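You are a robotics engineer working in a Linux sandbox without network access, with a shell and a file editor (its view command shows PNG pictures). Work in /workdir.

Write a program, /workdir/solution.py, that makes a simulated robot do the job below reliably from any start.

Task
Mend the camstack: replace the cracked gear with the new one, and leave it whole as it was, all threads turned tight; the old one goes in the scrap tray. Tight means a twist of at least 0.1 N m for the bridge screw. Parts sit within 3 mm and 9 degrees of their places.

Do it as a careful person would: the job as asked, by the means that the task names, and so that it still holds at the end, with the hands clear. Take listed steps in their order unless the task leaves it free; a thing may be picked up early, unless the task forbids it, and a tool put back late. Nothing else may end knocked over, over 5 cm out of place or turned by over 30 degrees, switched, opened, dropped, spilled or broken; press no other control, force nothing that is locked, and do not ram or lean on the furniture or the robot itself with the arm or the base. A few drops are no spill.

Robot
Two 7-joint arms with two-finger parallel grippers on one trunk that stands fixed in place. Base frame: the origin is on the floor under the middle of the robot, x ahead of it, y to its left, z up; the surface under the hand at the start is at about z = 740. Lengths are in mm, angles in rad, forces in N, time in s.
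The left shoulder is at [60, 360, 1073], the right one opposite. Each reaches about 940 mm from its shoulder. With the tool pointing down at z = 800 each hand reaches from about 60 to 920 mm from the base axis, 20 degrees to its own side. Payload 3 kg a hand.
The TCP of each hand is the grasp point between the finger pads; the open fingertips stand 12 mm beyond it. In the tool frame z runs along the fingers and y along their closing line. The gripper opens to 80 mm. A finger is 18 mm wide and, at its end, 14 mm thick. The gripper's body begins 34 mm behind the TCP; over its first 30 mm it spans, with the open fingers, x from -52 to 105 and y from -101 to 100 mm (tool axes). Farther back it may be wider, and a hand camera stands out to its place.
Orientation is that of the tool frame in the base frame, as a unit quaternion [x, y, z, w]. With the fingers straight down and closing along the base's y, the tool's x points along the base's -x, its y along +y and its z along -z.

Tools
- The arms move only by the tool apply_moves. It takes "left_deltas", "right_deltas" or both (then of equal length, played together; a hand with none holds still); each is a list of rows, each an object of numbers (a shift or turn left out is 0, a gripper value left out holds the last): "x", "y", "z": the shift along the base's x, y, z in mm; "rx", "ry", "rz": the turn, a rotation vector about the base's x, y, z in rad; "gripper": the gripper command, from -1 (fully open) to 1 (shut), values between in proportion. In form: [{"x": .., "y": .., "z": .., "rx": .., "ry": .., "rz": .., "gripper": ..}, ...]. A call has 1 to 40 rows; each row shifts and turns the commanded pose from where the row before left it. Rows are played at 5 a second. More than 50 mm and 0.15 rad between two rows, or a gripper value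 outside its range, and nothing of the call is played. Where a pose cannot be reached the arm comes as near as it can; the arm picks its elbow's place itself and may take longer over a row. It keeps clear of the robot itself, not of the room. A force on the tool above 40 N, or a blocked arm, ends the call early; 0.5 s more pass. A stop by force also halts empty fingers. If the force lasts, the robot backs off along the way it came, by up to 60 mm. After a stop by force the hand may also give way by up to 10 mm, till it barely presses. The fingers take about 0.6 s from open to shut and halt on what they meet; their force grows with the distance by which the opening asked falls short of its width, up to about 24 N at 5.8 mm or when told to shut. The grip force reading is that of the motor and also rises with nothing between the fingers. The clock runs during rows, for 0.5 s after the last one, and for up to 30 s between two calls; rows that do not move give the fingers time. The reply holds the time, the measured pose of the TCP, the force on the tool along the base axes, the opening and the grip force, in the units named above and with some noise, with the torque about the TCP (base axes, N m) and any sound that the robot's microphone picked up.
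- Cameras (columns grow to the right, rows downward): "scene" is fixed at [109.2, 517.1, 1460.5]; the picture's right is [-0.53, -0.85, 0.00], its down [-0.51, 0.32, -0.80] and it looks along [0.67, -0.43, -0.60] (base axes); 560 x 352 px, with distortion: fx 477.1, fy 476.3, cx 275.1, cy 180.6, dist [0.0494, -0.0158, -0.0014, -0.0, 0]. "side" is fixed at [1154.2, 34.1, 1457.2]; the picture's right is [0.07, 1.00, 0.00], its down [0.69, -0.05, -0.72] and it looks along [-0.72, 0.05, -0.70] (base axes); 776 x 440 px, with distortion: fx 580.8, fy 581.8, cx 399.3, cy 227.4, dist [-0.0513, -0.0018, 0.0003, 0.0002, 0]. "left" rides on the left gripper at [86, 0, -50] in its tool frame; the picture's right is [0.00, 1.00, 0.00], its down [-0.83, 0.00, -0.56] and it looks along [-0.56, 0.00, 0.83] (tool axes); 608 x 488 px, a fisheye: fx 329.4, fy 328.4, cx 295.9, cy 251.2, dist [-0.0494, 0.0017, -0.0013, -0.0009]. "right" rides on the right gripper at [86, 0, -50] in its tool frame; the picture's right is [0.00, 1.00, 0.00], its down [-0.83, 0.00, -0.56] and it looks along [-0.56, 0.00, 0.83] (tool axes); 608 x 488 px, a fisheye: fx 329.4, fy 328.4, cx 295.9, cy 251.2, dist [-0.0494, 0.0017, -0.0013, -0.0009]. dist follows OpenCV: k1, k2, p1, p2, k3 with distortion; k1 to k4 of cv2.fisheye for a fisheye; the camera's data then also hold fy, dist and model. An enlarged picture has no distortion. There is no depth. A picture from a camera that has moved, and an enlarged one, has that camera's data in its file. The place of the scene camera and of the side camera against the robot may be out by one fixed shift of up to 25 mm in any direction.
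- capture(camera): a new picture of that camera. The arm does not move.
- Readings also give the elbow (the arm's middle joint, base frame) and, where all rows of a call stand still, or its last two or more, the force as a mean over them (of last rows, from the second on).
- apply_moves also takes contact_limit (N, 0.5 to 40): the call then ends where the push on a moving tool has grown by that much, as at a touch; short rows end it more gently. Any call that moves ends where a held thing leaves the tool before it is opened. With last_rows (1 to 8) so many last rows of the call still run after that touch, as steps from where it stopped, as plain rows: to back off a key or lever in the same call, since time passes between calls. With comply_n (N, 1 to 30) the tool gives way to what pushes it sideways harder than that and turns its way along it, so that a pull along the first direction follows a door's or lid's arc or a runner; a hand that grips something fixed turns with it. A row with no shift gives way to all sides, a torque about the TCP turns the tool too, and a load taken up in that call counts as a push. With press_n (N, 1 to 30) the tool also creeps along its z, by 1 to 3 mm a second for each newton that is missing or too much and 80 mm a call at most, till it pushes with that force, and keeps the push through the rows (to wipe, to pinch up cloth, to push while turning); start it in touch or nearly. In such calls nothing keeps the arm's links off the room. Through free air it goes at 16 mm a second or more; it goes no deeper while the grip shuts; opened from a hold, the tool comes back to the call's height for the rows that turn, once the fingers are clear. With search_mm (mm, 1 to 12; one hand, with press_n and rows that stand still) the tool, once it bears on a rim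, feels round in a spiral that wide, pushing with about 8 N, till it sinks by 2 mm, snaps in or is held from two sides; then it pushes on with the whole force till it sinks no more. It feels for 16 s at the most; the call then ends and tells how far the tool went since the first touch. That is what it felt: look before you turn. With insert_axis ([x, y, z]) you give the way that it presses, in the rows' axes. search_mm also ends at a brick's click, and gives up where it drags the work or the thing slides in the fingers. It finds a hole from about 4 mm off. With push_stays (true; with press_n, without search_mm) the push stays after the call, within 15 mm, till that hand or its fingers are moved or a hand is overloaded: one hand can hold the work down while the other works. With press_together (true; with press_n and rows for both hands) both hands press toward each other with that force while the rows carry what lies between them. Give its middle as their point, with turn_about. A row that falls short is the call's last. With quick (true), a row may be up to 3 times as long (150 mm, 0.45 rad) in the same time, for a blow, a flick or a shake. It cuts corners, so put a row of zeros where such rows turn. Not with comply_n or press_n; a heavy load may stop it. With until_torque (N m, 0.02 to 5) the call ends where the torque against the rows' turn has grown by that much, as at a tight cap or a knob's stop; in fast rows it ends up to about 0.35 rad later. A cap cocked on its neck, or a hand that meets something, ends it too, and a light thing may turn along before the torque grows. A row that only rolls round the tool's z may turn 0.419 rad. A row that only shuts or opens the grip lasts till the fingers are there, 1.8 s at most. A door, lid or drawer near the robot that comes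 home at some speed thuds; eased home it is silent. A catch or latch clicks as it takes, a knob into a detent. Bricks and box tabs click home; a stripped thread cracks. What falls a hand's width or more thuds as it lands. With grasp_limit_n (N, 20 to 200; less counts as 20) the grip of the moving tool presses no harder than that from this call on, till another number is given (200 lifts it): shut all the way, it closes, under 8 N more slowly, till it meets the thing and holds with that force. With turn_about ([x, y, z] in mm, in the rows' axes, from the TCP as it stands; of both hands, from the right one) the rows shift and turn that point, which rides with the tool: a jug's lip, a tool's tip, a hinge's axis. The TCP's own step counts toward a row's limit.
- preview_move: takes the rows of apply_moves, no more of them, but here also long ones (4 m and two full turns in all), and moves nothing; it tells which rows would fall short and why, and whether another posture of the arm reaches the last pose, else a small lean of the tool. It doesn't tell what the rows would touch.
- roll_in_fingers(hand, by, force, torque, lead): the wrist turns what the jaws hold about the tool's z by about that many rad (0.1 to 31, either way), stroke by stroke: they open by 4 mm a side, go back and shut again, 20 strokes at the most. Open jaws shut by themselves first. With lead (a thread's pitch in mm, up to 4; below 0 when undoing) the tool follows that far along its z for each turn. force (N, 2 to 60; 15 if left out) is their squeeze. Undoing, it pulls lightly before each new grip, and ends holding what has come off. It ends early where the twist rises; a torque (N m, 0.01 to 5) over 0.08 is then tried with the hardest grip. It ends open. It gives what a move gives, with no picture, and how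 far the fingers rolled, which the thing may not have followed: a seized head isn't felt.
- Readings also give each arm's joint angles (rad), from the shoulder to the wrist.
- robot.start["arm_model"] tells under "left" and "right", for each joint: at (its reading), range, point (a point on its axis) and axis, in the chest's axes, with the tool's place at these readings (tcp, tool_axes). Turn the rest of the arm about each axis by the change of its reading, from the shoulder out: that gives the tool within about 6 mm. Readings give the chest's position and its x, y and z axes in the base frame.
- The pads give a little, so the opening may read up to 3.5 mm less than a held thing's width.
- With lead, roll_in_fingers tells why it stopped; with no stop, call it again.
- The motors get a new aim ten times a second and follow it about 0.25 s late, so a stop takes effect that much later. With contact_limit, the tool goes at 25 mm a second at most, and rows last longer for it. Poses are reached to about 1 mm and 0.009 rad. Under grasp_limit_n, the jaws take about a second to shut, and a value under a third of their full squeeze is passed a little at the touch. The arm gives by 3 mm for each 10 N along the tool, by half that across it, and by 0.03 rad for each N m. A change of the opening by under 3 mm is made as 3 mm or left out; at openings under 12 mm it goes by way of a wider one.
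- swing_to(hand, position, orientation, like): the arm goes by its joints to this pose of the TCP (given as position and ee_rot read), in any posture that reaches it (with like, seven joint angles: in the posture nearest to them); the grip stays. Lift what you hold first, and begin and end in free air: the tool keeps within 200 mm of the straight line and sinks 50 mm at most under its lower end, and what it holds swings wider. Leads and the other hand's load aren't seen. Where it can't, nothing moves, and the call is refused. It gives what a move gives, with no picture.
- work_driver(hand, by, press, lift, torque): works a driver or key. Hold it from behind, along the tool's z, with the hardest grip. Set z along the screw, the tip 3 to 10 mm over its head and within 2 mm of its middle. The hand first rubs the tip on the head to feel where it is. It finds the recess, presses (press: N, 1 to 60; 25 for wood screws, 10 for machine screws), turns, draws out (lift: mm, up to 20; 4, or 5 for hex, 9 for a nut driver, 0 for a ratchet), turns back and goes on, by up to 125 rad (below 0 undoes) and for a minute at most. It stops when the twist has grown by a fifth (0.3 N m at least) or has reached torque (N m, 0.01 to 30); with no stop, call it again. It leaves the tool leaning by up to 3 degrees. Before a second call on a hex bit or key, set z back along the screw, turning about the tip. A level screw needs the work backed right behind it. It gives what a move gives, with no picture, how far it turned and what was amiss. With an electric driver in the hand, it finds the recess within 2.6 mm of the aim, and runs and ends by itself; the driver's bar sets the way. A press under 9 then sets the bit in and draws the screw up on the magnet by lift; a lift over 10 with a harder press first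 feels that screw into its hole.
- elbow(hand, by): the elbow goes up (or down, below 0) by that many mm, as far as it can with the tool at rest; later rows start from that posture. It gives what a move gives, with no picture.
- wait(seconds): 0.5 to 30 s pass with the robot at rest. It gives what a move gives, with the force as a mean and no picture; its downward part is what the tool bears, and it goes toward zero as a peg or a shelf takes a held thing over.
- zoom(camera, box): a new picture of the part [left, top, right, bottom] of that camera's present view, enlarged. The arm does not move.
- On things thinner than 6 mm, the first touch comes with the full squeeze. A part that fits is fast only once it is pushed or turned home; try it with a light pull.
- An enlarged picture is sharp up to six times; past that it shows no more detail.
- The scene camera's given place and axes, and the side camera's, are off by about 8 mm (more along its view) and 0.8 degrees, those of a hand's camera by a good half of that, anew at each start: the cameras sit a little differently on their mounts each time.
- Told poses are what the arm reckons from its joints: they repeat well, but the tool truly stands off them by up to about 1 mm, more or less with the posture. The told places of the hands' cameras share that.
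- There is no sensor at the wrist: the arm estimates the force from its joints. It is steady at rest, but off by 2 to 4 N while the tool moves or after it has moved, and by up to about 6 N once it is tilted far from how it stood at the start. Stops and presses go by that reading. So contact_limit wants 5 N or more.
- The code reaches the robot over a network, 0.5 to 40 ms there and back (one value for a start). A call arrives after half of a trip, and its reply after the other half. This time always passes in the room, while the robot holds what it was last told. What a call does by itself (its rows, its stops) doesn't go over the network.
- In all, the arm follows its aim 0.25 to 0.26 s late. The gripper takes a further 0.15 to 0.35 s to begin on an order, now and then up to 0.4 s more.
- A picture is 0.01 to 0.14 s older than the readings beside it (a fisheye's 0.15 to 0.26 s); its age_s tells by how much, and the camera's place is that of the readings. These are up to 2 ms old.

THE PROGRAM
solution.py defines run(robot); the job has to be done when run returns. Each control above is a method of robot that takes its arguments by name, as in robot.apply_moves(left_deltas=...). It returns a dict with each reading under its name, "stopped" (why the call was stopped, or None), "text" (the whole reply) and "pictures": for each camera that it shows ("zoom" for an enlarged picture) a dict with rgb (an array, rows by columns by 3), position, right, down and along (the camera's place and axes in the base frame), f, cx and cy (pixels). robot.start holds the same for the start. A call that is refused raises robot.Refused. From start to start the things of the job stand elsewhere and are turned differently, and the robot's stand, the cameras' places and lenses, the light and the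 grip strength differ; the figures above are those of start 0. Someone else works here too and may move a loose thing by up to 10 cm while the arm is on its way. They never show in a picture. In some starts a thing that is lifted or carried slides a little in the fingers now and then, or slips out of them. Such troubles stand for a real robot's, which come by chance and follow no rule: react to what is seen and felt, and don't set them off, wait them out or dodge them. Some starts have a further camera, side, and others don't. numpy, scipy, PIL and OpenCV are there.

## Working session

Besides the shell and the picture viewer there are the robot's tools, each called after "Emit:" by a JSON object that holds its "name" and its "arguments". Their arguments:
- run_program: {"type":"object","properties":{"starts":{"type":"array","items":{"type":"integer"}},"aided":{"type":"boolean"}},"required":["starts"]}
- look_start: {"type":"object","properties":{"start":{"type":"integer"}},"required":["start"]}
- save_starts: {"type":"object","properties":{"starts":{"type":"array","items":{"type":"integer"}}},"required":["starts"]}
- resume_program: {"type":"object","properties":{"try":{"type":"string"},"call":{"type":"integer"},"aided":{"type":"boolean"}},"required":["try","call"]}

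Start 0 reads:
time_s: 0.0
left_position: [540.0, 227.1, 1102.7]
left_ee_rot: [0.0, 1.0, 0.0, 0.0]
left_ft_force: [-0.4, 0.1, 0.2]
left_ft_torque: [-0.02, -0.05, 0.0]
left_grip_width: 80.0
left_gripper_force: 0.1
left_joint angles: [0.155, -0.173, 0.11, 2.182, 0.021, 1.131, 0.255]
left_elbow: [85.0, 346.9, 1398.0]
right_position: [535.6, -234.2, 1063.3]
right_ee_rot: [-0.001, 1.0, 0.0, 0.0]
right_ft_force: [-0.1, 0.0, 0.1]
right_ft_torque: [0.02, -0.02, 0.01]
right_grip_width: 80.0
right_gripper_force: 0.1
right_joint angles: [0.154, -0.157, 0.101, 2.269, 0.017, 1.028, 0.243]
right_elbow: [90.0, -347.1, 1397.9]
chest position: [0.1, -0.1, 1072.6]
chest axes: [[1.0, 0.0, 0.0], [0.0, 1.0, 0.0], [0.0, 0.0, 1.0]]
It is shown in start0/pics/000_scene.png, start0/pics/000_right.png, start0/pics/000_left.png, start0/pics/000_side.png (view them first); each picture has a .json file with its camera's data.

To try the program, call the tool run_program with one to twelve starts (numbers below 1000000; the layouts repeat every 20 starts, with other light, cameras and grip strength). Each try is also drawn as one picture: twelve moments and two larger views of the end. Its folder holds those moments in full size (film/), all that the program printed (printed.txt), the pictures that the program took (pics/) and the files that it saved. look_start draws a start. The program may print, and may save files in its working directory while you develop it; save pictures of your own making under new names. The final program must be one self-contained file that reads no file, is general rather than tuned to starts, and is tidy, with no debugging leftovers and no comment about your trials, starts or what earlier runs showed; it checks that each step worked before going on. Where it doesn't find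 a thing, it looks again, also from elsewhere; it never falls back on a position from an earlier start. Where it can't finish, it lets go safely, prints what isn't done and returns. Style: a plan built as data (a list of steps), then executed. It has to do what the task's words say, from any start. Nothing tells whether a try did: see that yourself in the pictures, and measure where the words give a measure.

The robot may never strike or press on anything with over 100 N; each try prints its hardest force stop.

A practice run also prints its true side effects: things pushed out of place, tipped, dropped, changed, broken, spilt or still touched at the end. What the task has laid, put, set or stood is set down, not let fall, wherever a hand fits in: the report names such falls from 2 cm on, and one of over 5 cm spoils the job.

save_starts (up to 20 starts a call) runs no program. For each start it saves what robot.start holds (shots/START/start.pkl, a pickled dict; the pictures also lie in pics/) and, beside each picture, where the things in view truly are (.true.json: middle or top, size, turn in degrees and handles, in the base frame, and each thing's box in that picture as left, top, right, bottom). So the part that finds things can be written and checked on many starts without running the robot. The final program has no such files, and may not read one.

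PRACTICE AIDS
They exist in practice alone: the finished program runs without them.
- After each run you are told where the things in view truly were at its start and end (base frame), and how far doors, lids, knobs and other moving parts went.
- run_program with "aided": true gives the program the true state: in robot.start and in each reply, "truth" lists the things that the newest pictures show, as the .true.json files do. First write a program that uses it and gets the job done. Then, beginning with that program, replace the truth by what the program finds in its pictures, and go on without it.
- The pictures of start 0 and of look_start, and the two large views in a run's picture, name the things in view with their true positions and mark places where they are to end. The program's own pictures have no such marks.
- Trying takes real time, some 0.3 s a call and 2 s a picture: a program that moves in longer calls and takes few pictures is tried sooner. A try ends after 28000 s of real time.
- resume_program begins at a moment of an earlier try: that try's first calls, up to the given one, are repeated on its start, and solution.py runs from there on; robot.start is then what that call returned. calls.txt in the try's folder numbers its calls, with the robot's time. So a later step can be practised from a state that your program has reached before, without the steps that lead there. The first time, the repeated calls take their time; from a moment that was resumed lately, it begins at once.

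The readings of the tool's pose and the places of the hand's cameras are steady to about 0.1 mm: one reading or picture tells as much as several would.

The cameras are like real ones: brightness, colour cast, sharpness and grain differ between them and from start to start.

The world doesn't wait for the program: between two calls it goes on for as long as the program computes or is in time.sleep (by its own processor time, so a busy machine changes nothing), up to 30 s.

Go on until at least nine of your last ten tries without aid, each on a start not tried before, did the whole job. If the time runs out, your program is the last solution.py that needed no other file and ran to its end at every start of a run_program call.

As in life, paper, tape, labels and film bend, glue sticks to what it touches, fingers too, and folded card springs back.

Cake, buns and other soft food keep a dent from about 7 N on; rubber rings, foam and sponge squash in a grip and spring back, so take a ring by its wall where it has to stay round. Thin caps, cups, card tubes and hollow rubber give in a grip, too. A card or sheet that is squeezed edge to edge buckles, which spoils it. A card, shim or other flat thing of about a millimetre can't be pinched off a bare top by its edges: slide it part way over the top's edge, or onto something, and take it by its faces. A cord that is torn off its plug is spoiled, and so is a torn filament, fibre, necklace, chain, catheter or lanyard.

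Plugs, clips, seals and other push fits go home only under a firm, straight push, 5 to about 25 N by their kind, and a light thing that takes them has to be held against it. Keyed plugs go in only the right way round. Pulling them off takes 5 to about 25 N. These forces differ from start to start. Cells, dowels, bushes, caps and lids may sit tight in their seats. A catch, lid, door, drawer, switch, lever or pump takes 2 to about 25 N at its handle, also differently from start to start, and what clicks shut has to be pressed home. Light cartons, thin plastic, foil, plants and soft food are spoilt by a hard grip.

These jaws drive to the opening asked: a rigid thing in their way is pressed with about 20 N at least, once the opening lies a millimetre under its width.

```bash
cd /workdir; ls -laR . | head -50; cat start0/pics/*.json | head -150; nproc; free -g; python3 -V
```

```text
.:
total 16
drwxr-xr-x  4 agent agent 4096 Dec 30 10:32 .
drwxr-xr-x 22 root  root  4096 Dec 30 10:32 ..
drwxr-xr-x  2 agent agent 4096 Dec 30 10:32 pics
drwxr-xr-x  3 agent agent 4096 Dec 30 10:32 start0

./pics:
total 8
drwxr-xr-x 2 agent agent 4096 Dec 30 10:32 .
drwxr-xr-x 4 agent agent 4096 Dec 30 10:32 ..

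./start0:
total 12
drwxr-xr-x 3 agent agent 4096 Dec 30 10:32 .
drwxr-xr-x 4 agent agent 4096 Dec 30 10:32 ..
drwxr-xr-x 2 agent agent 4096 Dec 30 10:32 pics

./start0/pics:
total 1640
drwxr-xr-x 2 agent agent   4096 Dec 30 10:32 .
drwxr-xr-x 3 agent agent   4096 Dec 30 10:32 ..
-rw-r--r-- 1 agent agent    271 Jan  1  1970 000_left.json
-rw-r--r-- 1 agent agent 461326 Jan  1  1970 000_left.png
-rw-r--r-- 1 agent agent    274 Jan  1  1970 000_right.json
-rw-r--r-- 1 agent agent 450672 Jan  1  1970 000_right.png
-rw-r--r-- 1 agent agent    272 Jan  1  1970 000_scene.json
-rw-r--r-- 1 agent agent 266487 Jan  1  1970 000_scene.png
-rw-r--r-- 1 agent agent    274 Jan  1  1970 000_side.json
-rw-r--r-- 1 agent agent 466521 Jan  1  1970 000_side.png
{"position": [453.5, 226.3, 1153.5], "right": [-0.001, 1.0, -0.001], "down": [0.8266, 0.0013, 0.5627], "along": [0.5627, -0.0002, -0.8266], "f": 329.4, "cx": 295.9, "cy": 251.2, "fy": 328.4, "dist": [-0.0494, 0.0017, -0.0013, -0.0009], "model": "fisheye", "age_s": 0.174}{"position": [449.6, -234.4, 1113.6], "right": [-0.0018, 1.0, -0.0014], "down": [0.8267, 0.0023, 0.5626], "along": [0.5626, -0.0001, -0.8267], "f": 329.4, "cx": 295.9, "cy": 251.2, "fy": 328.4, "dist": [-0.0494, 0.0017, -0.0013, -0.0009], "model": "fisheye", "age_s": 0.189}{"position": [109.2, 517.1, 1460.5], "right": [-0.534, -0.8455, 0.0], "down": [-0.5097, 0.322, -0.7978], "along": [0.6745, -0.4261, -0.6029], "f": 477.1, "cx": 275.1, "cy": 180.6, "fy": 476.3, "dist": [0.0494, -0.0158, -0.0014, -0.0, 0], "model": "radial", "age_s": 0.054}{"position": [1154.2, 34.1, 1457.2], "right": [0.0699, 0.9976, 0.0], "down": [0.6938, -0.0486, -0.7185], "along": [-0.7167, 0.0502, -0.6955], "f": 580.8, "cx": 399.3, "cy": 227.4, "fy": 581.8, "dist": [-0.0513, -0.0018, 0.0003, 0.0002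, 0], "model": "radial", "age_s": 0.042}2
               total        used        free      shared  buff/cache   available
Mem:               3           0           3           0           0           3
Swap:              0           0           0
Python 3.13.15
```

View /workdir/start0/pics/000_scene.png

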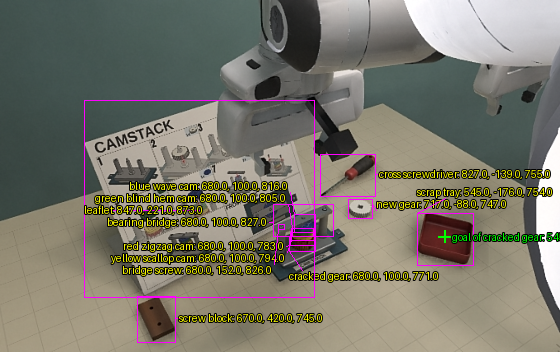

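View /workdir/start0/pics/000_right.png

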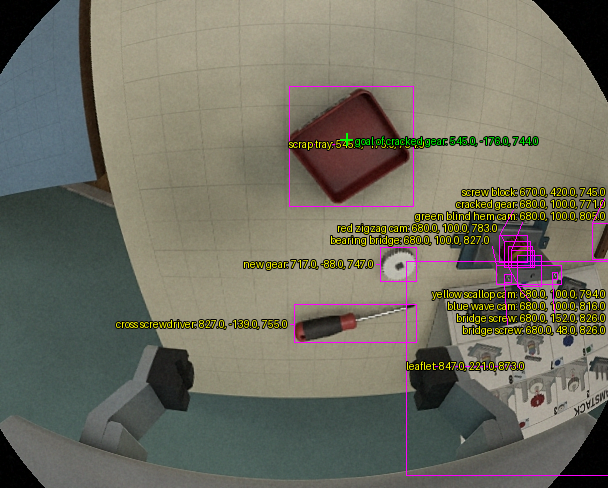

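View /workdir/start0/pics/000_left.png

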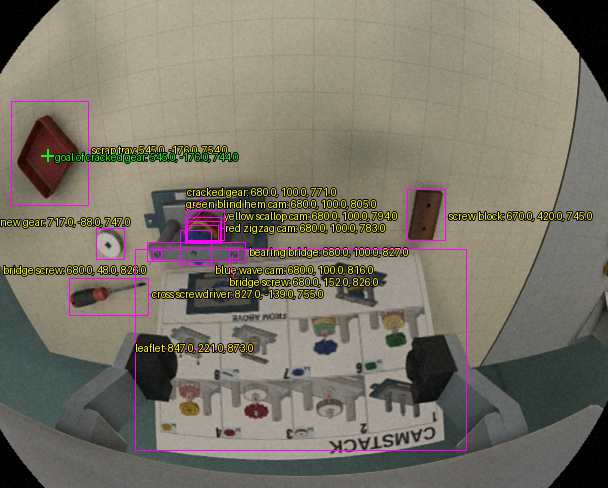

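View /workdir/start0/pics/000_side.png

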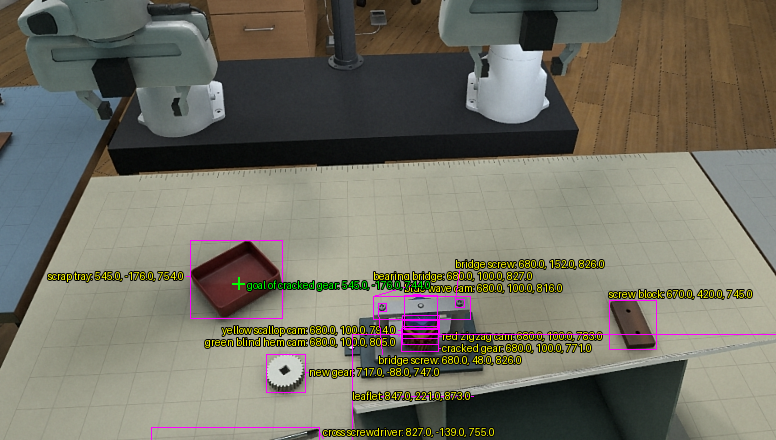

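Emit:
{"name": "save_starts", "arguments": {"starts": [0,1,2,3,4,5,6,7,8,9,10,11,12,13,14,15,16,17,18,19]}}

```text
shots/0: start.pkl, pics/000_scene.true.json, pics/000_right.true.json, pics/000_left.true.json, pics/000_side.true.json
shots/1: start.pkl, pics/000_scene.true.json, pics/000_right.true.json, pics/000_left.true.json, pics/000_side.true.json
shots/2: start.pkl, pics/000_scene.true.json, pics/000_right.true.json, pics/000_left.true.json, pics/000_side.true.json
shots/3: start.pkl, pics/000_scene.true.json, pics/000_right.true.json, pics/000_left.true.json, pics/000_side.true.json
shots/4: start.pkl, pics/000_scene.true.json, pics/000_right.true.json, pics/000_left.true.json, pics/000_side.true.json
shots/5: start.pkl, pics/000_scene.true.json, pics/000_right.true.json, pics/000_left.true.json, pics/000_side.true.json
shots/6: start.pkl, pics/000_scene.true.json, pics/000_right.true.json, pics/000_left.true.json, pics/000_side.true.json
shots/7: start.pkl, pics/000_scene.true.json, pics/000_right.true.json, pics/000_left.true.json, pics/000_side.true.json
shots/8: start.pkl, pics/000_scene.true.json, pics/000_right.true.json, pics/000_left.true.json, pics/000_side.true.json
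shots/9: start.pkl, pics/000_scene.true.json, pics/000_right.true.json, pics/000_left.true.json, pics/000_side.true.json
shots/10: start.pkl, pics/000_scene.true.json, pics/000_right.true.json, pics/000_left.true.json, pics/000_side.true.json
shots/11: start.pkl, pics/000_scene.true.json, pics/000_right.true.json, pics/000_left.true.json, pics/000_side.true.json
shots/12: start.pkl, pics/000_scene.true.json, pics/000_right.true.json, pics/000_left.true.json, pics/000_side.true.json
shots/13: start.pkl, pics/000_scene.true.json, pics/000_right.true.json, pics/000_left.true.json, pics/000_side.true.json
shots/14: start.pkl, pics/000_scene.true.json, pics/000_right.true.json, pics/000_left.true.json, pics/000_side.true.json
shots/15: start.pkl, pics/000_scene.true.json, pics/000_right.true.json, pics/000_left.true.json, pics/000_side.true.json
shots/16: start.pkl, pics/000_scene.true.json, pics/000_right.true.json, pics/000_left.true.json, pics/000_side.true.json
shots/17: start.pkl, pics/000_scene.true.json, pics/000_right.true.json, pics/000_left.true.json, pics/000_side.true.json
shots/18: start.pkl, pics/000_scene.true.json, pics/000_right.true.json, pics/000_left.true.json, pics/000_side.true.json
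shots/19: start.pkl, pics/000_scene.true.json, pics/000_right.true.json, pics/000_left.true.json, pics/000_side.true.json
```

```bash
cd /workdir; ls -R shots/0; cat shots/0/pics/000_left.true.json | python3 -m json.tool | head -250 | tr -d '\n ' ; python3 -c "
import pickle
d=pickle.load(open('shots/0/start.pkl','rb'))
for k,v in d.items():
    if k=='pictures':
        for c,p in v.items(): print(c,{a:(b if a!='rgb' else b.shape) for a,b in p.items()})
    else: print(k,v)
"; pip list 2>/dev/null
```

```text
shots/0:
pics
start.pkl

shots/0/pics:
000_left.json
000_left.png
000_left.true.json
000_right.json
000_right.png
000_right.true.json
000_scene.json
000_scene.png
000_scene.true.json
000_side.json
000_side.png
000_side.true.json
{"time_s":0.0,"things":[{"name":"newgear","centre":[717.0,-88.0,747.0],"size":[52.0,52.0,14.0],"yaw":34.0,"tilt":0,"foot_top_z":[740.0,754.0],"box":[96,228,124,259]},{"name":"redzigzagcam","centre":[680.0,100.0,783.0],"size":[50.0,50.0,11.0],"yaw":-90.0,"tilt":0,"foot_top_z":[778.0,789.0],"box":[185,217,221,243]},{"name":"yellowscallopcam","centre":[680.0,100.0,794.0],"size":[50.0,50.0,11.0],"yaw":-90.0,"tilt":0,"foot_top_z":[789.0,800.0],"box":[185,221,220,241]},{"name":"greenblindhemcam","centre":[680.0,100.0,805.0],"size":[50.0,50.0,11.0],"yaw":-90.0,"tilt":0,"foot_top_z":[800.0,811.0],"box":[186,225,218,243]},{"name":"bluewavecam","centre":[680.0,100.0,816.0],"size":[50.0,49.0,11.0],"yaw":-90.0,"tilt":0,"foot_top_z":[811.0,822.0],"box":[180,230,211,265]},{"name":"bearingbridge","centre":[680.0,100.0,827.0],"size":[128.0,22.0,8.0],"yaw":-90.0,"tilt":0,"foot_top_z":[823.0,831.0],"box":[147,242,245,261]},{"name":"bridgescrew","centre":[680.0,152.0,826.0],"size":[11.0,11.0,17.0],"yaw":-90.0,"tilt":0,"foot_top_z":[818.0,835.0],"box":[229,250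,238,258]},{"name":"bridgescrew","centre":[680.0,48.0,826.0],"size":[11.0,11.0,17.0],"yaw":-90.0,"tilt":0,"foot_top_z":[818.0,835.0],"box":[153,250,161,258]},{"name":"crackedgear","centre":[680.0,100.0,771.0],"size":[52.0,52.0,14.0],"yaw":-90.0,"tilt":0,"foot_top_z":[764.0,778.0],"box":[187,210,224,240]},{"name":"scrap","top":[545.0,-176.0,744.0],"size":[104.0,94.0],"yaw":-53.0},{"name":"scraptray","centre":[545.0,-176.0,754.0],"size":[110.0,stopped None
text time_s: 0.0
left_position: [540.0, 227.1, 1102.7]
left_ee_rot: [0.0, 1.0, 0.0, 0.0]
left_ft_force: [-0.4, 0.1, 0.2]
left_ft_torque: [-0.02, -0.05, 0.0]
left_grip_width: 80.0
left_gripper_force: 0.1
left_joint angles: [0.155, -0.173, 0.11, 2.182, 0.021, 1.131, 0.255]
left_elbow: [85.0, 346.9, 1398.0]
right_position: [535.6, -234.2, 1063.3]
right_ee_rot: [-0.001, 1.0, 0.0, 0.0]
right_ft_force: [-0.1, 0.0, 0.1]
right_ft_torque: [0.02, -0.02, 0.01]
right_grip_width: 80.0
right_gripper_force: 0.1
right_joint angles: [0.154, -0.157, 0.101, 2.269, 0.017, 1.028, 0.243]
right_elbow: [90.0, -347.1, 1397.9]
chest position: [0.1, -0.1, 1072.6]
chest axes: [[1.0, 0.0, 0.0], [0.0, 1.0, 0.0], [0.0, 0.0, 1.0]]
time_s 0.0
left_position [540.0, 227.1, 1102.7]
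left_ee_rot [0.0, 1.0, 0.0, 0.0]
left_ft_force [-0.4, 0.1, 0.2]
left_ft_torque [-0.02, -0.05, 0.0]
left_grip_width 80.0
left_gripper_force 0.1
left_joint angles [0.155, -0.173, 0.11, 2.182, 0.021, 1.131, 0.255]
left_elbow [85.0, 346.9, 1398.0]
right_position [535.6, -234.2, 1063.3]
right_ee_rot [-0.001, 1.0, 0.0, 0.0]
right_ft_force [-0.1, 0.0, 0.1]
right_ft_torque [0.02, -0.02, 0.01]
right_grip_width 80.0
right_gripper_force 0.1
right_joint angles [0.154, -0.157, 0.101, 2.269, 0.017, 1.028, 0.243]
right_elbow [90.0, -347.1, 1397.9]
chest position [0.1, -0.1, 1072.6]
chest axes [[1.0, 0.0, 0.0], [0.0, 1.0, 0.0], [0.0, 0.0, 1.0]]
scene {'position': array([ 109.2,  517.1, 1460.5]), 'right': array([-0.534 , -0.8455,  0.    ]), 'down': array([-0.5097,  0.322 , -0.7978]), 'along': array([ 0.6745, -0.4261, -0.6029]), 'f': 477.1, 'cx': 275.1, 'cy': 180.6, 'fy': 476.3, 'dist': array([ 0.0494, -0.0158, -0.0014, -0.    ,  0.    ]), 'model': 'radial', 'age_s': 0.054, 'rgb': (352, 560, 3)}
right {'position': array([ 449.6, -234.4, 1113.6]), 'right': array([-0.0018,  1.    , -0.0014]), 'down': array([0.8267, 0.0023, 0.5626]), 'along': array([ 5.626e-01, -1.000e-04, -8.267e-01]), 'f': 329.4, 'cx': 295.9, 'cy': 251.2, 'fy': 328.4, 'dist': array([-0.0494,  0.0017, -0.0013, -0.0009]), 'model': 'fisheye', 'age_s': 0.189, 'rgb': (488, 608, 3)}
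left {'position': array([ 453.5,  226.3, 1153.5]), 'right': array([-0.001,  1.   , -0.001]), 'down': array([0.8266, 0.0013, 0.5627]), 'along': array([ 5.627e-01, -2.000e-04, -8.266e-01]), 'f': 329.4, 'cx': 295.9, 'cy': 251.2, 'fy': 328.4, 'dist': array([-0.0494,  0.0017, -0.0013, -0.0009]), 'model': 'fisheye', 'age_s': 0.174, 'rgb': (488, 608, 3)}
side {'position': array([1154.2,   34.1, 1457.2]), 'right': array([0.0699, 0.9976, 0.    ]), 'down': array([ 0.6938, -0.0486, -0.7185]), 'along': array([-0.7167,  0.0502, -0.6955]), 'f': 580.8, 'cx': 399.3, 'cy': 227.4, 'fy': 581.8, 'dist': array([-0.0513, -0.0018,  0.0003,  0.0002,  0.    ]), 'model': 'radial', 'age_s': 0.042, 'rgb': (440, 776, 3)}
arm_model {'left': {'at': [0.15499, -0.17209, 0.10926, 2.18131, 0.02077, 1.1315, 0.25429], 'range': [[-2.86234, 2.86234], [-1.72788, 1.72788], [-2.86234, 2.86234], [0.10472, 3.03687], [-2.86234, 2.86234], [-0.57596, 3.12414], [-3.64774, 2.07694]], 'point': [[60.0, 360.0, 0.0], [60.0, 360.0, 0.0], [6.5, 368.4, 311.3], [85.0, 347.0, 325.4], [454.9, 249.2, 236.7], [454.9, 249.2, 236.7], [540.1, 227.1, 129.7]], 'axis': [[0.0, 0.0, -1.0], [0.1544, 0.988, 0.0], [0.1692, -0.0264, -0.9852], [0.2597, 0.9655, 0.0187], [-0.876, 0.2274, 0.4253], [0.2511, 0.968, -0.0002], [0.0, 0.0002, 1.0]], 'slides': [False, False, False, False, False, False, False], 'tcp': [540.1, 227.1, 29.7], 'tool_axes': [[-1.0, -0.0005, 0.0], [-0.0005, 1.0, -0.0002], [0.0, -0.0002, -1.0]]}, 'right': {'at': [0.15429, -0.15621, 0.10053, 2.26875, 0.01763, 1.02852, 0.2433], 'range': [[-2.86234, 2.86234], [-1.72788, 1.72788], [-2.86234, 2.86234], [0.10472, 3.03687], [-2.86234, 2.86234], [-0.57596, 3.12414], [-3.64774, 2.07694]], 'point': [[60.0, -360.0, 0.0], [60.0, -360.0, 0.0], [11.4, -367.6, 312.2], [90.3, -346.9, 324.9], [450.3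, -255.6, 197.4], [450.3, -255.6, 197.4], [535.7, -234.4, 90.4]], 'axis': [[0.0, 0.0, 1.0], [-0.1537, 0.9881, 0.0], [-0.1538, -0.0239, 0.9878], [-0.2509, 0.9679, -0.0156], [0.8311, 0.2071, -0.5161], [-0.2422, 0.9702, -0.0005], [0.0, -0.0006, -1.0]], 'slides': [False, False, False, False, False, False, False], 'tcp': [535.7, -234.4, -9.6], 'tool_axes': [[-1.0, -0.0013, 0.0], [-0.0013, 1.0, -0.0006], [0.0, -0.0006, -1.0]]}}
```

```bash
cd /workdir; python3 -c "
import json,glob
for s in range(20):
    th={}
    for f in sorted(glob.glob(f'shots/{s}/pics/*.true.json')):
        d=json.load(open(f))
        if s==0: print(f,[k for k in d])
        for t in d['things']:
            t=dict(t); t.pop('box',None)
            th[(t['name'],str(t.get('centre',t.get('top'))))]=t
    print('START',s, [f.split('_')[-1][:-10] for f in glob.glob(f'shots/{s}/pics/*.true.json')])
    for k,t in sorted(th.items()):
        if s==0: print('  ',t)
        else: print('  ',t['name'],[int(v) for v in t.get('centre',t.get('top'))],t.get('yaw'), t['size'] if t['name'] in ('scrap tray','leaflet','cross screwdriver') else '',end=';')
    print()
"; python3 -c "import cv2,scipy,numpy,PIL; print(cv2.__version__,scipy.__version__,numpy.__version__)"; python3 -c "import matplotlib"; python3 -c "import mujoco"; which gcc
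```

```text
shots/0/pics/000_left.true.json ['time_s', 'things']
shots/0/pics/000_right.true.json ['time_s', 'things']
shots/0/pics/000_scene.true.json ['time_s', 'things']
shots/0/pics/000_side.true.json ['time_s', 'things']
START 0 ['side', 'scene', 'right', 'left']
   {'name': 'bearing bridge', 'centre': [680.0, 100.0, 827.0], 'size': [128.0, 22.0, 8.0], 'yaw': -90.0, 'tilt': 0, 'foot_top_z': [823.0, 831.0]}
   {'name': 'blue wave cam', 'centre': [680.0, 100.0, 816.0], 'size': [50.0, 49.0, 11.0], 'yaw': -90.0, 'tilt': 0, 'foot_top_z': [811.0, 822.0]}
   {'name': 'bridge screw', 'centre': [680.0, 152.0, 826.0], 'size': [11.0, 11.0, 17.0], 'yaw': -90.0, 'tilt': 0, 'foot_top_z': [818.0, 835.0]}
   {'name': 'bridge screw', 'centre': [680.0, 48.0, 826.0], 'size': [11.0, 11.0, 17.0], 'yaw': -90.0, 'tilt': 0, 'foot_top_z': [818.0, 835.0]}
   {'name': 'cracked gear', 'centre': [680.0, 100.0, 771.0], 'size': [52.0, 52.0, 14.0], 'yaw': -90.0, 'tilt': 0, 'foot_top_z': [764.0, 778.0]}
   {'name': 'cross screwdriver', 'centre': [827.0, -139.0, 755.0], 'size': [204.0, 34.0, 31.0], 'yaw': 104.0, 'tilt': 0, 'foot_top_z': [740.0, 771.0], 'handles': [[841.0, -194.0, 755.0]]}
   {'name': 'green blind hem cam', 'centre': [680.0, 100.0, 805.0], 'size': [50.0, 50.0, 11.0], 'yaw': -90.0, 'tilt': 0, 'foot_top_z': [800.0, 811.0]}
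   {'name': 'leaflet', 'centre': [847.0, 221.0, 873.0], 'size': [420.0, 193.0, 265.0], 'yaw': -84.0, 'tilt': 0, 'foot_top_z': [740.0, 1005.0]}
   {'name': 'new gear', 'centre': [717.0, -88.0, 747.0], 'size': [52.0, 52.0, 14.0], 'yaw': 34.0, 'tilt': 0, 'foot_top_z': [740.0, 754.0]}
   {'name': 'red zigzag cam', 'centre': [680.0, 100.0, 783.0], 'size': [50.0, 50.0, 11.0], 'yaw': -90.0, 'tilt': 0, 'foot_top_z': [778.0, 789.0]}
   {'name': 'scrap', 'top': [545.0, -176.0, 744.0], 'size': [104.0, 94.0], 'yaw': -53.0}
   {'name': 'scrap tray', 'centre': [545.0, -176.0, 754.0], 'size': [110.0, 100.0, 28.0], 'yaw': -53.0, 'tilt': 0, 'foot_top_z': [740.0, 768.0]}
   {'name': 'screw block', 'centre': [670.0, 420.0, 745.0], 'size': [80.0, 40.0, 11.0], 'yaw': 0.0, 'tilt': 0, 'foot_top_z': [740.0, 751.0]}
   {'name': 'yellow scallop cam', 'centre': [680.0, 100.0, 794.0], 'size': [50.0, 50.0, 11.0], 'yaw': -90.0, 'tilt': 0, 'foot_top_z': [789.0, 800.0]}

START 1 ['side', 'scene', 'right', 'left']
   bearing bridge [730, 0, 827] -90.0 ;   blue wave cam [730, 0, 816] -90.0 ;   bridge screw [730, -52, 826] -90.0 ;   bridge screw [730, 52, 826] -90.0 ;   cracked gear [730, 0, 771] -90.0 ;   cross screwdriver [822, -177, 755] 83.0 [204.0, 34.0, 31.0];   green blind hem cam [730, 0, 805] -90.0 ;   new gear [620, -99, 747] -171.0 ;   red zigzag cam [730, 0, 783] -90.0 ;   scrap [681, -323, 744] -163.0 ;   scrap tray [681, -323, 754] -163.0 [110.0, 100.0, 28.0];   screw block [720, 320, 745] 0.0 ;   yellow scallop cam [730, 0, 794] -90.0 ;
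START 2 ['side', 'scene', 'right', 'left']
   bearing bridge [730, 50, 827] -90.0 ;   blue wave cam [730, 50, 816] -90.0 ;   bridge screw [730, -2, 826] -90.0 ;   bridge screw [730, 102, 826] -90.0 ;   cracked gear [730, 50, 771] -90.0 ;   cross screwdriver [794, -227, 755] 120.0 [204.0, 34.0, 31.0];   green blind hem cam [730, 50, 805] -90.0 ;   new gear [631, -13, 747] 80.0 ;   red zigzag cam [730, 50, 783] -90.0 ;   scrap [627, -205, 744] 0.0 ;   scrap tray [627, -205, 754] 0.0 [110.0, 100.0, 28.0];   screw block [720, 370, 745] 0.0 ;   yellow scallop cam [730, 50, 794] -90.0 ;
START 3 ['side', 'scene', 'right', 'left']
   bearing bridge [680, 50, 827] -90.0 ;   blue wave cam [680, 50, 816] -90.0 ;   bridge screw [680, -2, 826] -90.0 ;   bridge screw [680, 102, 826] -90.0 ;   cracked gear [680, 50, 771] -90.0 ;   cross screwdriver [718, -297, 755] 65.0 [204.0, 34.0, 31.0];   green blind hem cam [680, 50, 805] -90.0 ;   leaflet [908, 162, 873] -86.0 [420.0, 193.0, 265.0];   new gear [747, -124, 747] 112.0 ;   red zigzag cam [680, 50, 783] -90.0 ;   scrap [554, -123, 744] 49.0 ;   scrap tray [554, -123, 754] 49.0 [110.0, 100.0, 28.0];   screw block [670, 370, 745] 0.0 ;   yellow scallop cam [680, 50, 794] -90.0 ;
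START 4 ['side', 'scene', 'right', 'left']
   bearing bridge [680, 100, 827] -90.0 ;   blue wave cam [680, 100, 816] -90.0 ;   bridge screw [680, 152, 826] -90.0 ;   bridge screw [680, 48, 826] -90.0 ;   cracked gear [680, 100, 771] -90.0 ;   cross screwdriver [701, -226, 755] 114.0 [204.0, 34.0, 31.0];   green blind hem cam [680, 100, 805] -90.0 ;   leaflet [951, 161, 873] -86.0 [420.0, 193.0, 265.0];   new gear [677, -72, 747] 149.0 ;   red zigzag cam [680, 100, 783] -90.0 ;   scrap [545, -189, 744] -82.0 ;   scrap tray [545, -189, 754] -82.0 [110.0, 100.0, 28.0];   screw block [670, 420, 745] 0.0 ;   yellow scallop cam [680, 100, 794] -90.0 ;
START 5 ['side', 'scene', 'right', 'left']
   bearing bridge [680, 100, 827] -90.0 ;   blue wave cam [680, 100, 816] -90.0 ;   bridge screw [680, 152, 826] -90.0 ;   bridge screw [680, 48, 826] -90.0 ;   cracked gear [680, 100, 771] -90.0 ;   cross screwdriver [804, -147, 755] 87.0 [204.0, 34.0, 31.0];   green blind hem cam [680, 100, 805] -90.0 ;   new gear [584, -47, 747] 44.0 ;   red zigzag cam [680, 100, 783] -90.0 ;   scrap [673, -171, 744] 31.0 ;   scrap tray [673, -171, 754] 31.0 [110.0, 100.0, 28.0];   screw block [670, 420, 745] 0.0 ;   yellow scallop cam [680, 100, 794] -90.0 ;
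START 6 ['side', 'scene', 'right', 'left']
   bearing bridge [680, 0, 827] -90.0 ;   blue wave cam [680, 0, 816] -90.0 ;   bridge screw [680, -52, 826] -90.0 ;   bridge screw [680, 52, 826] -90.0 ;   cracked gear [680, 0, 771] -90.0 ;   cross screwdriver [774, -298, 755] 90.0 [204.0, 34.0, 31.0];   green blind hem cam [680, 0, 805] -90.0 ;   leaflet [930, 94, 873] -84.0 [420.0, 193.0, 265.0];   new gear [758, -129, 747] -17.0 ;   red zigzag cam [680, 0, 783] -90.0 ;   scrap [616, -214, 744] 103.0 ;   scrap tray [616, -214, 754] 103.0 [110.0, 100.0, 28.0];   screw block [670, 320, 745] 0.0 ;   yellow scallop cam [680, 0, 794] -90.0 ;
START 7 ['side', 'scene', 'right', 'left']
   bearing bridge [680, 50, 827] -90.0 ;   blue wave cam [680, 50, 816] -90.0 ;   bridge screw [680, -2, 826] -90.0 ;   bridge screw [680, 102, 826] -90.0 ;   cracked gear [680, 50, 771] -90.0 ;   cross screwdriver [744, -241, 755] 57.0 [204.0, 34.0, 31.0];   green blind hem cam [680, 50, 805] -90.0 ;   new gear [731, -91, 747] -157.0 ;   red zigzag cam [680, 50, 783] -90.0 ;   scrap [598, -211, 744] -81.0 ;   scrap tray [598, -211, 754] -81.0 [110.0, 100.0, 28.0];   screw block [670, 370, 745] 0.0 ;   yellow scallop cam [680, 50, 794] -90.0 ;
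START 8 ['side', 'scene', 'right', 'left']
   bearing bridge [780, 100, 827] -90.0 ;   blue wave cam [780, 100, 816] -90.0 ;   bridge screw [780, 152, 826] -90.0 ;   bridge screw [780, 48, 826] -90.0 ;   cracked gear [780, 100, 771] -90.0 ;   cross screwdriver [902, -134, 755] 95.0 [204.0, 34.0, 31.0];   green blind hem cam [780, 100, 805] -90.0 ;   new gear [614, 110, 747] -73.0 ;   red zigzag cam [780, 100, 783] -90.0 ;   scrap [794, -102, 744] -111.0 ;   scrap tray [794, -102, 754] -111.0 [110.0, 100.0, 28.0];   yellow scallop cam [780, 100, 794] -90.0 ;
START 9 ['side', 'scene', 'right', 'left']
   bearing bridge [730, 50, 827] -90.0 ;   blue wave cam [730, 50, 816] -90.0 ;   bridge screw [730, -2, 826] -90.0 ;   bridge screw [730, 102, 826] -90.0 ;   cracked gear [730, 50, 771] -90.0 ;   cross screwdriver [832, -245, 755] 79.0 [204.0, 34.0, 31.0];   green blind hem cam [730, 50, 805] -90.0 ;   new gear [604, -88, 747] -32.0 ;   red zigzag cam [730, 50, 783] -90.0 ;   scrap [611, -230, 744] -58.0 ;   scrap tray [611, -230, 754] -58.0 [110.0, 100.0, 28.0];   screw block [720, 370, 745] 0.0 ;   yellow scallop cam [730, 50, 794] -90.0 ;
START 10 ['side', 'scene', 'right', 'left']
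   bearing bridge [780, 50, 827] -90.0 ;   blue wave cam [780, 50, 816] -90.0 ;   bridge screw [780, -2, 826] -90.0 ;   bridge screw [780, 102, 826] -90.0 ;   cracked gear [780, 50, 771] -90.0 ;   green blind hem cam [780, 50, 805] -90.0 ;   new gear [816, -107, 747] 168.0 ;   red zigzag cam [780, 50, 783] -90.0 ;   scrap [701, -169, 744] -80.0 ;   scrap tray [701, -169, 754] -80.0 [110.0, 100.0, 28.0];   yellow scallop cam [780, 50, 794] -90.0 ;
START 11 ['side', 'scene', 'right', 'left']
   bearing bridge [680, 100, 827] -90.0 ;   blue wave cam [680, 100, 816] -90.0 ;   bridge screw [680, 152, 826] -90.0 ;   bridge screw [680, 48, 826] -90.0 ;   cracked gear [680, 100, 771] -90.0 ;   cross screwdriver [758, -147, 755] 53.0 [204.0, 34.0, 31.0];   green blind hem cam [680, 100, 805] -90.0 ;   new gear [822, 5, 747] -57.0 ;   red zigzag cam [680, 100, 783] -90.0 ;   scrap [577, -69, 744] 30.0 ;   scrap tray [577, -69, 754] 30.0 [110.0, 100.0, 28.0];   screw block [670, 420, 745] 0.0 ;   yellow scallop cam [680, 100, 794] -90.0 ;
START 12 ['side', 'scene', 'right', 'left']
   bearing bridge [730, 50, 827] -90.0 ;   blue wave cam [730, 50, 816] -90.0 ;   bridge screw [730, -2, 826] -90.0 ;   bridge screw [730, 102, 826] -90.0 ;   cracked gear [730, 50, 771] -90.0 ;   cross screwdriver [749, -214, 755] 95.0 [204.0, 34.0, 31.0];   green blind hem cam [730, 50, 805] -90.0 ;   new gear [537, 26, 747] -105.0 ;   red zigzag cam [730, 50, 783] -90.0 ;   scrap [634, -139, 744] -171.0 ;   scrap tray [634, -139, 754] -171.0 [110.0, 100.0, 28.0];   screw block [720, 370, 745] 0.0 ;   yellow scallop cam [730, 50, 794] -90.0 ;
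START 13 ['side', 'scene', 'right', 'left']
   bearing bridge [730, 50, 827] -90.0 ;   blue wave cam [730, 50, 816] -90.0 ;   bridge screw [730, -2, 826] -90.0 ;   bridge screw [730, 102, 826] -90.0 ;   cracked gear [730, 50, 771] -90.0 ;   green blind hem cam [730, 50, 805] -90.0 ;   new gear [835, 86, 747] -17.0 ;   red zigzag cam [730, 50, 783] -90.0 ;   scrap [646, -129, 744] 148.0 ;   scrap tray [646, -129, 754] 148.0 [110.0, 100.0, 28.0];   screw block [720, 370, 745] 0.0 ;   yellow scallop cam [730, 50, 794] -90.0 ;
START 14 ['side', 'scene', 'right', 'left']
   bearing bridge [730, 100, 827] -90.0 ;   blue wave cam [730, 100, 816] -90.0 ;   bridge screw [730, 152, 826] -90.0 ;   bridge screw [730, 48, 826] -90.0 ;   cracked gear [730, 100, 771] -90.0 ;   cross screwdriver [748, -217, 755] 87.0 [204.0, 34.0, 31.0];   green blind hem cam [730, 100, 805] -90.0 ;   new gear [785, 225, 747] 36.0 ;   red zigzag cam [730, 100, 783] -90.0 ;   scrap [593, -115, 744] -96.0 ;   scrap tray [593, -115, 754] -96.0 [110.0, 100.0, 28.0];   yellow scallop cam [730, 100, 794] -90.0 ;
START 15 ['side', 'scene', 'right', 'left']
   bearing bridge [730, 100, 827] -90.0 ;   blue wave cam [730, 100, 816] -90.0 ;   bridge screw [730, 152, 826] -90.0 ;   bridge screw [730, 48, 826] -90.0 ;   cracked gear [730, 100, 771] -90.0 ;   cross screwdriver [760, -105, 755] 90.0 [204.0, 34.0, 31.0];   green blind hem cam [730, 100, 805] -90.0 ;   new gear [843, 67, 747] -180.0 ;   red zigzag cam [730, 100, 783] -90.0 ;   scrap [598, 2, 744] 130.0 ;   scrap tray [598, 2, 754] 130.0 [110.0, 100.0, 28.0];   screw block [720, 420, 745] 0.0 ;   yellow scallop cam [730, 100, 794] -90.0 ;
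START 16 ['side', 'scene', 'right', 'left']
   bearing bridge [680, 100, 827] -90.0 ;   blue wave cam [680, 100, 816] -90.0 ;   bridge screw [680, 152, 826] -90.0 ;   bridge screw [680, 48, 826] -90.0 ;   cracked gear [680, 100, 771] -90.0 ;   green blind hem cam [680, 100, 805] -90.0 ;   new gear [799, 10, 747] 137.0 ;   red zigzag cam [680, 100, 783] -90.0 ;   scrap [686, -144, 744] -109.0 ;   scrap tray [686, -144, 754] -109.0 [110.0, 100.0, 28.0];   screw block [670, 420, 745] 0.0 ;   yellow scallop cam [680, 100, 794] -90.0 ;
START 17 ['side', 'scene', 'right', 'left']
   bearing bridge [680, 100, 827] -90.0 ;   blue wave cam [680, 100, 816] -90.0 ;   bridge screw [680, 152, 826] -90.0 ;   bridge screw [680, 48, 826] -90.0 ;   cracked gear [680, 100, 771] -90.0 ;   cross screwdriver [813, -182, 755] 64.0 [204.0, 34.0, 31.0];   green blind hem cam [680, 100, 805] -90.0 ;   leaflet [947, 205, 873] -81.0 [420.0, 193.0, 265.0];   new gear [596, 0, 747] 115.0 ;   red zigzag cam [680, 100, 783] -90.0 ;   scrap [621, -144, 744] 165.0 ;   scrap tray [621, -144, 754] 165.0 [110.0, 100.0, 28.0];   screw block [670, 420, 745] 0.0 ;   yellow scallop cam [680, 100, 794] -90.0 ;
START 18 ['side', 'scene', 'right', 'left']
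   bearing bridge [680, 0, 827] -90.0 ;   blue wave cam [680, 0, 816] -90.0 ;   bridge screw [680, -52, 826] -90.0 ;   bridge screw [680, 52, 826] -90.0 ;   cracked gear [680, 0, 771] -90.0 ;   cross screwdriver [788, -210, 755] 86.0 [204.0, 34.0, 31.0];   green blind hem cam [680, 0, 805] -90.0 ;   new gear [789, -43, 747] -124.0 ;   red zigzag cam [680, 0, 783] -90.0 ;   scrap [571, -204, 744] -90.0 ;   scrap tray [571, -204, 754] -90.0 [110.0, 100.0, 28.0];   screw block [670, 320, 745] 0.0 ;   yellow scallop cam [680, 0, 794] -90.0 ;
START 19 ['side', 'scene', 'right', 'left']
   bearing bridge [680, 100, 827] -90.0 ;   blue wave cam [680, 100, 816] -90.0 ;   bridge screw [680, 152, 826] -90.0 ;   bridge screw [680, 48, 826] -90.0 ;   cracked gear [680, 100, 771] -90.0 ;   cross screwdriver [711, -243, 755] 76.0 [204.0, 34.0, 31.0];   green blind hem cam [680, 100, 805] -90.0 ;   new gear [741, -91, 747] 180.0 ;   red zigzag cam [680, 100, 783] -90.0 ;   scrap [528, 14, 744] -128.0 ;   scrap tray [528, 14, 754] -128.0 [110.0, 100.0, 28.0];   screw block [670, 420, 745] 0.0 ;   yellow scallop cam [680, 100, 794] -90.0 ;
4.12.0 1.16.1 2.3.5Traceback (most recent call last):
  File "<string>", line 1, in <module>
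    import matplotlib
ModuleNotFoundError: No module named 'matplotlib'
which: no gcc in (/usr/local/sbin:/usr/local/bin:/usr/sbin:/usr/bin:/sbin:/bin)
```

```bash
cd /workdir; mkdir -p v; python3 -c "
from PIL import Image
import numpy as np
W=Image.new('RGB',(560*4,352*5))
for s in range(20):
    im=Image.open(f'shots/{s}/pics/000_scene.png').convert('RGB'); print(im.size,end=' ')
    W.paste(im.resize((560,352)),((s%4)*560,(s//4)*352))
W.save('v/scenes.png')
"
```

```text
(560, 352) (560, 352) (560, 352) (560, 352) (560, 352) (560, 352) (560, 352) (560, 352) (560, 352) (560, 352) (560, 352) (560, 352) (560, 352) (560, 352) (560, 352) (560, 352) (560, 352) (560, 352) (560, 352) (560, 352) 
```

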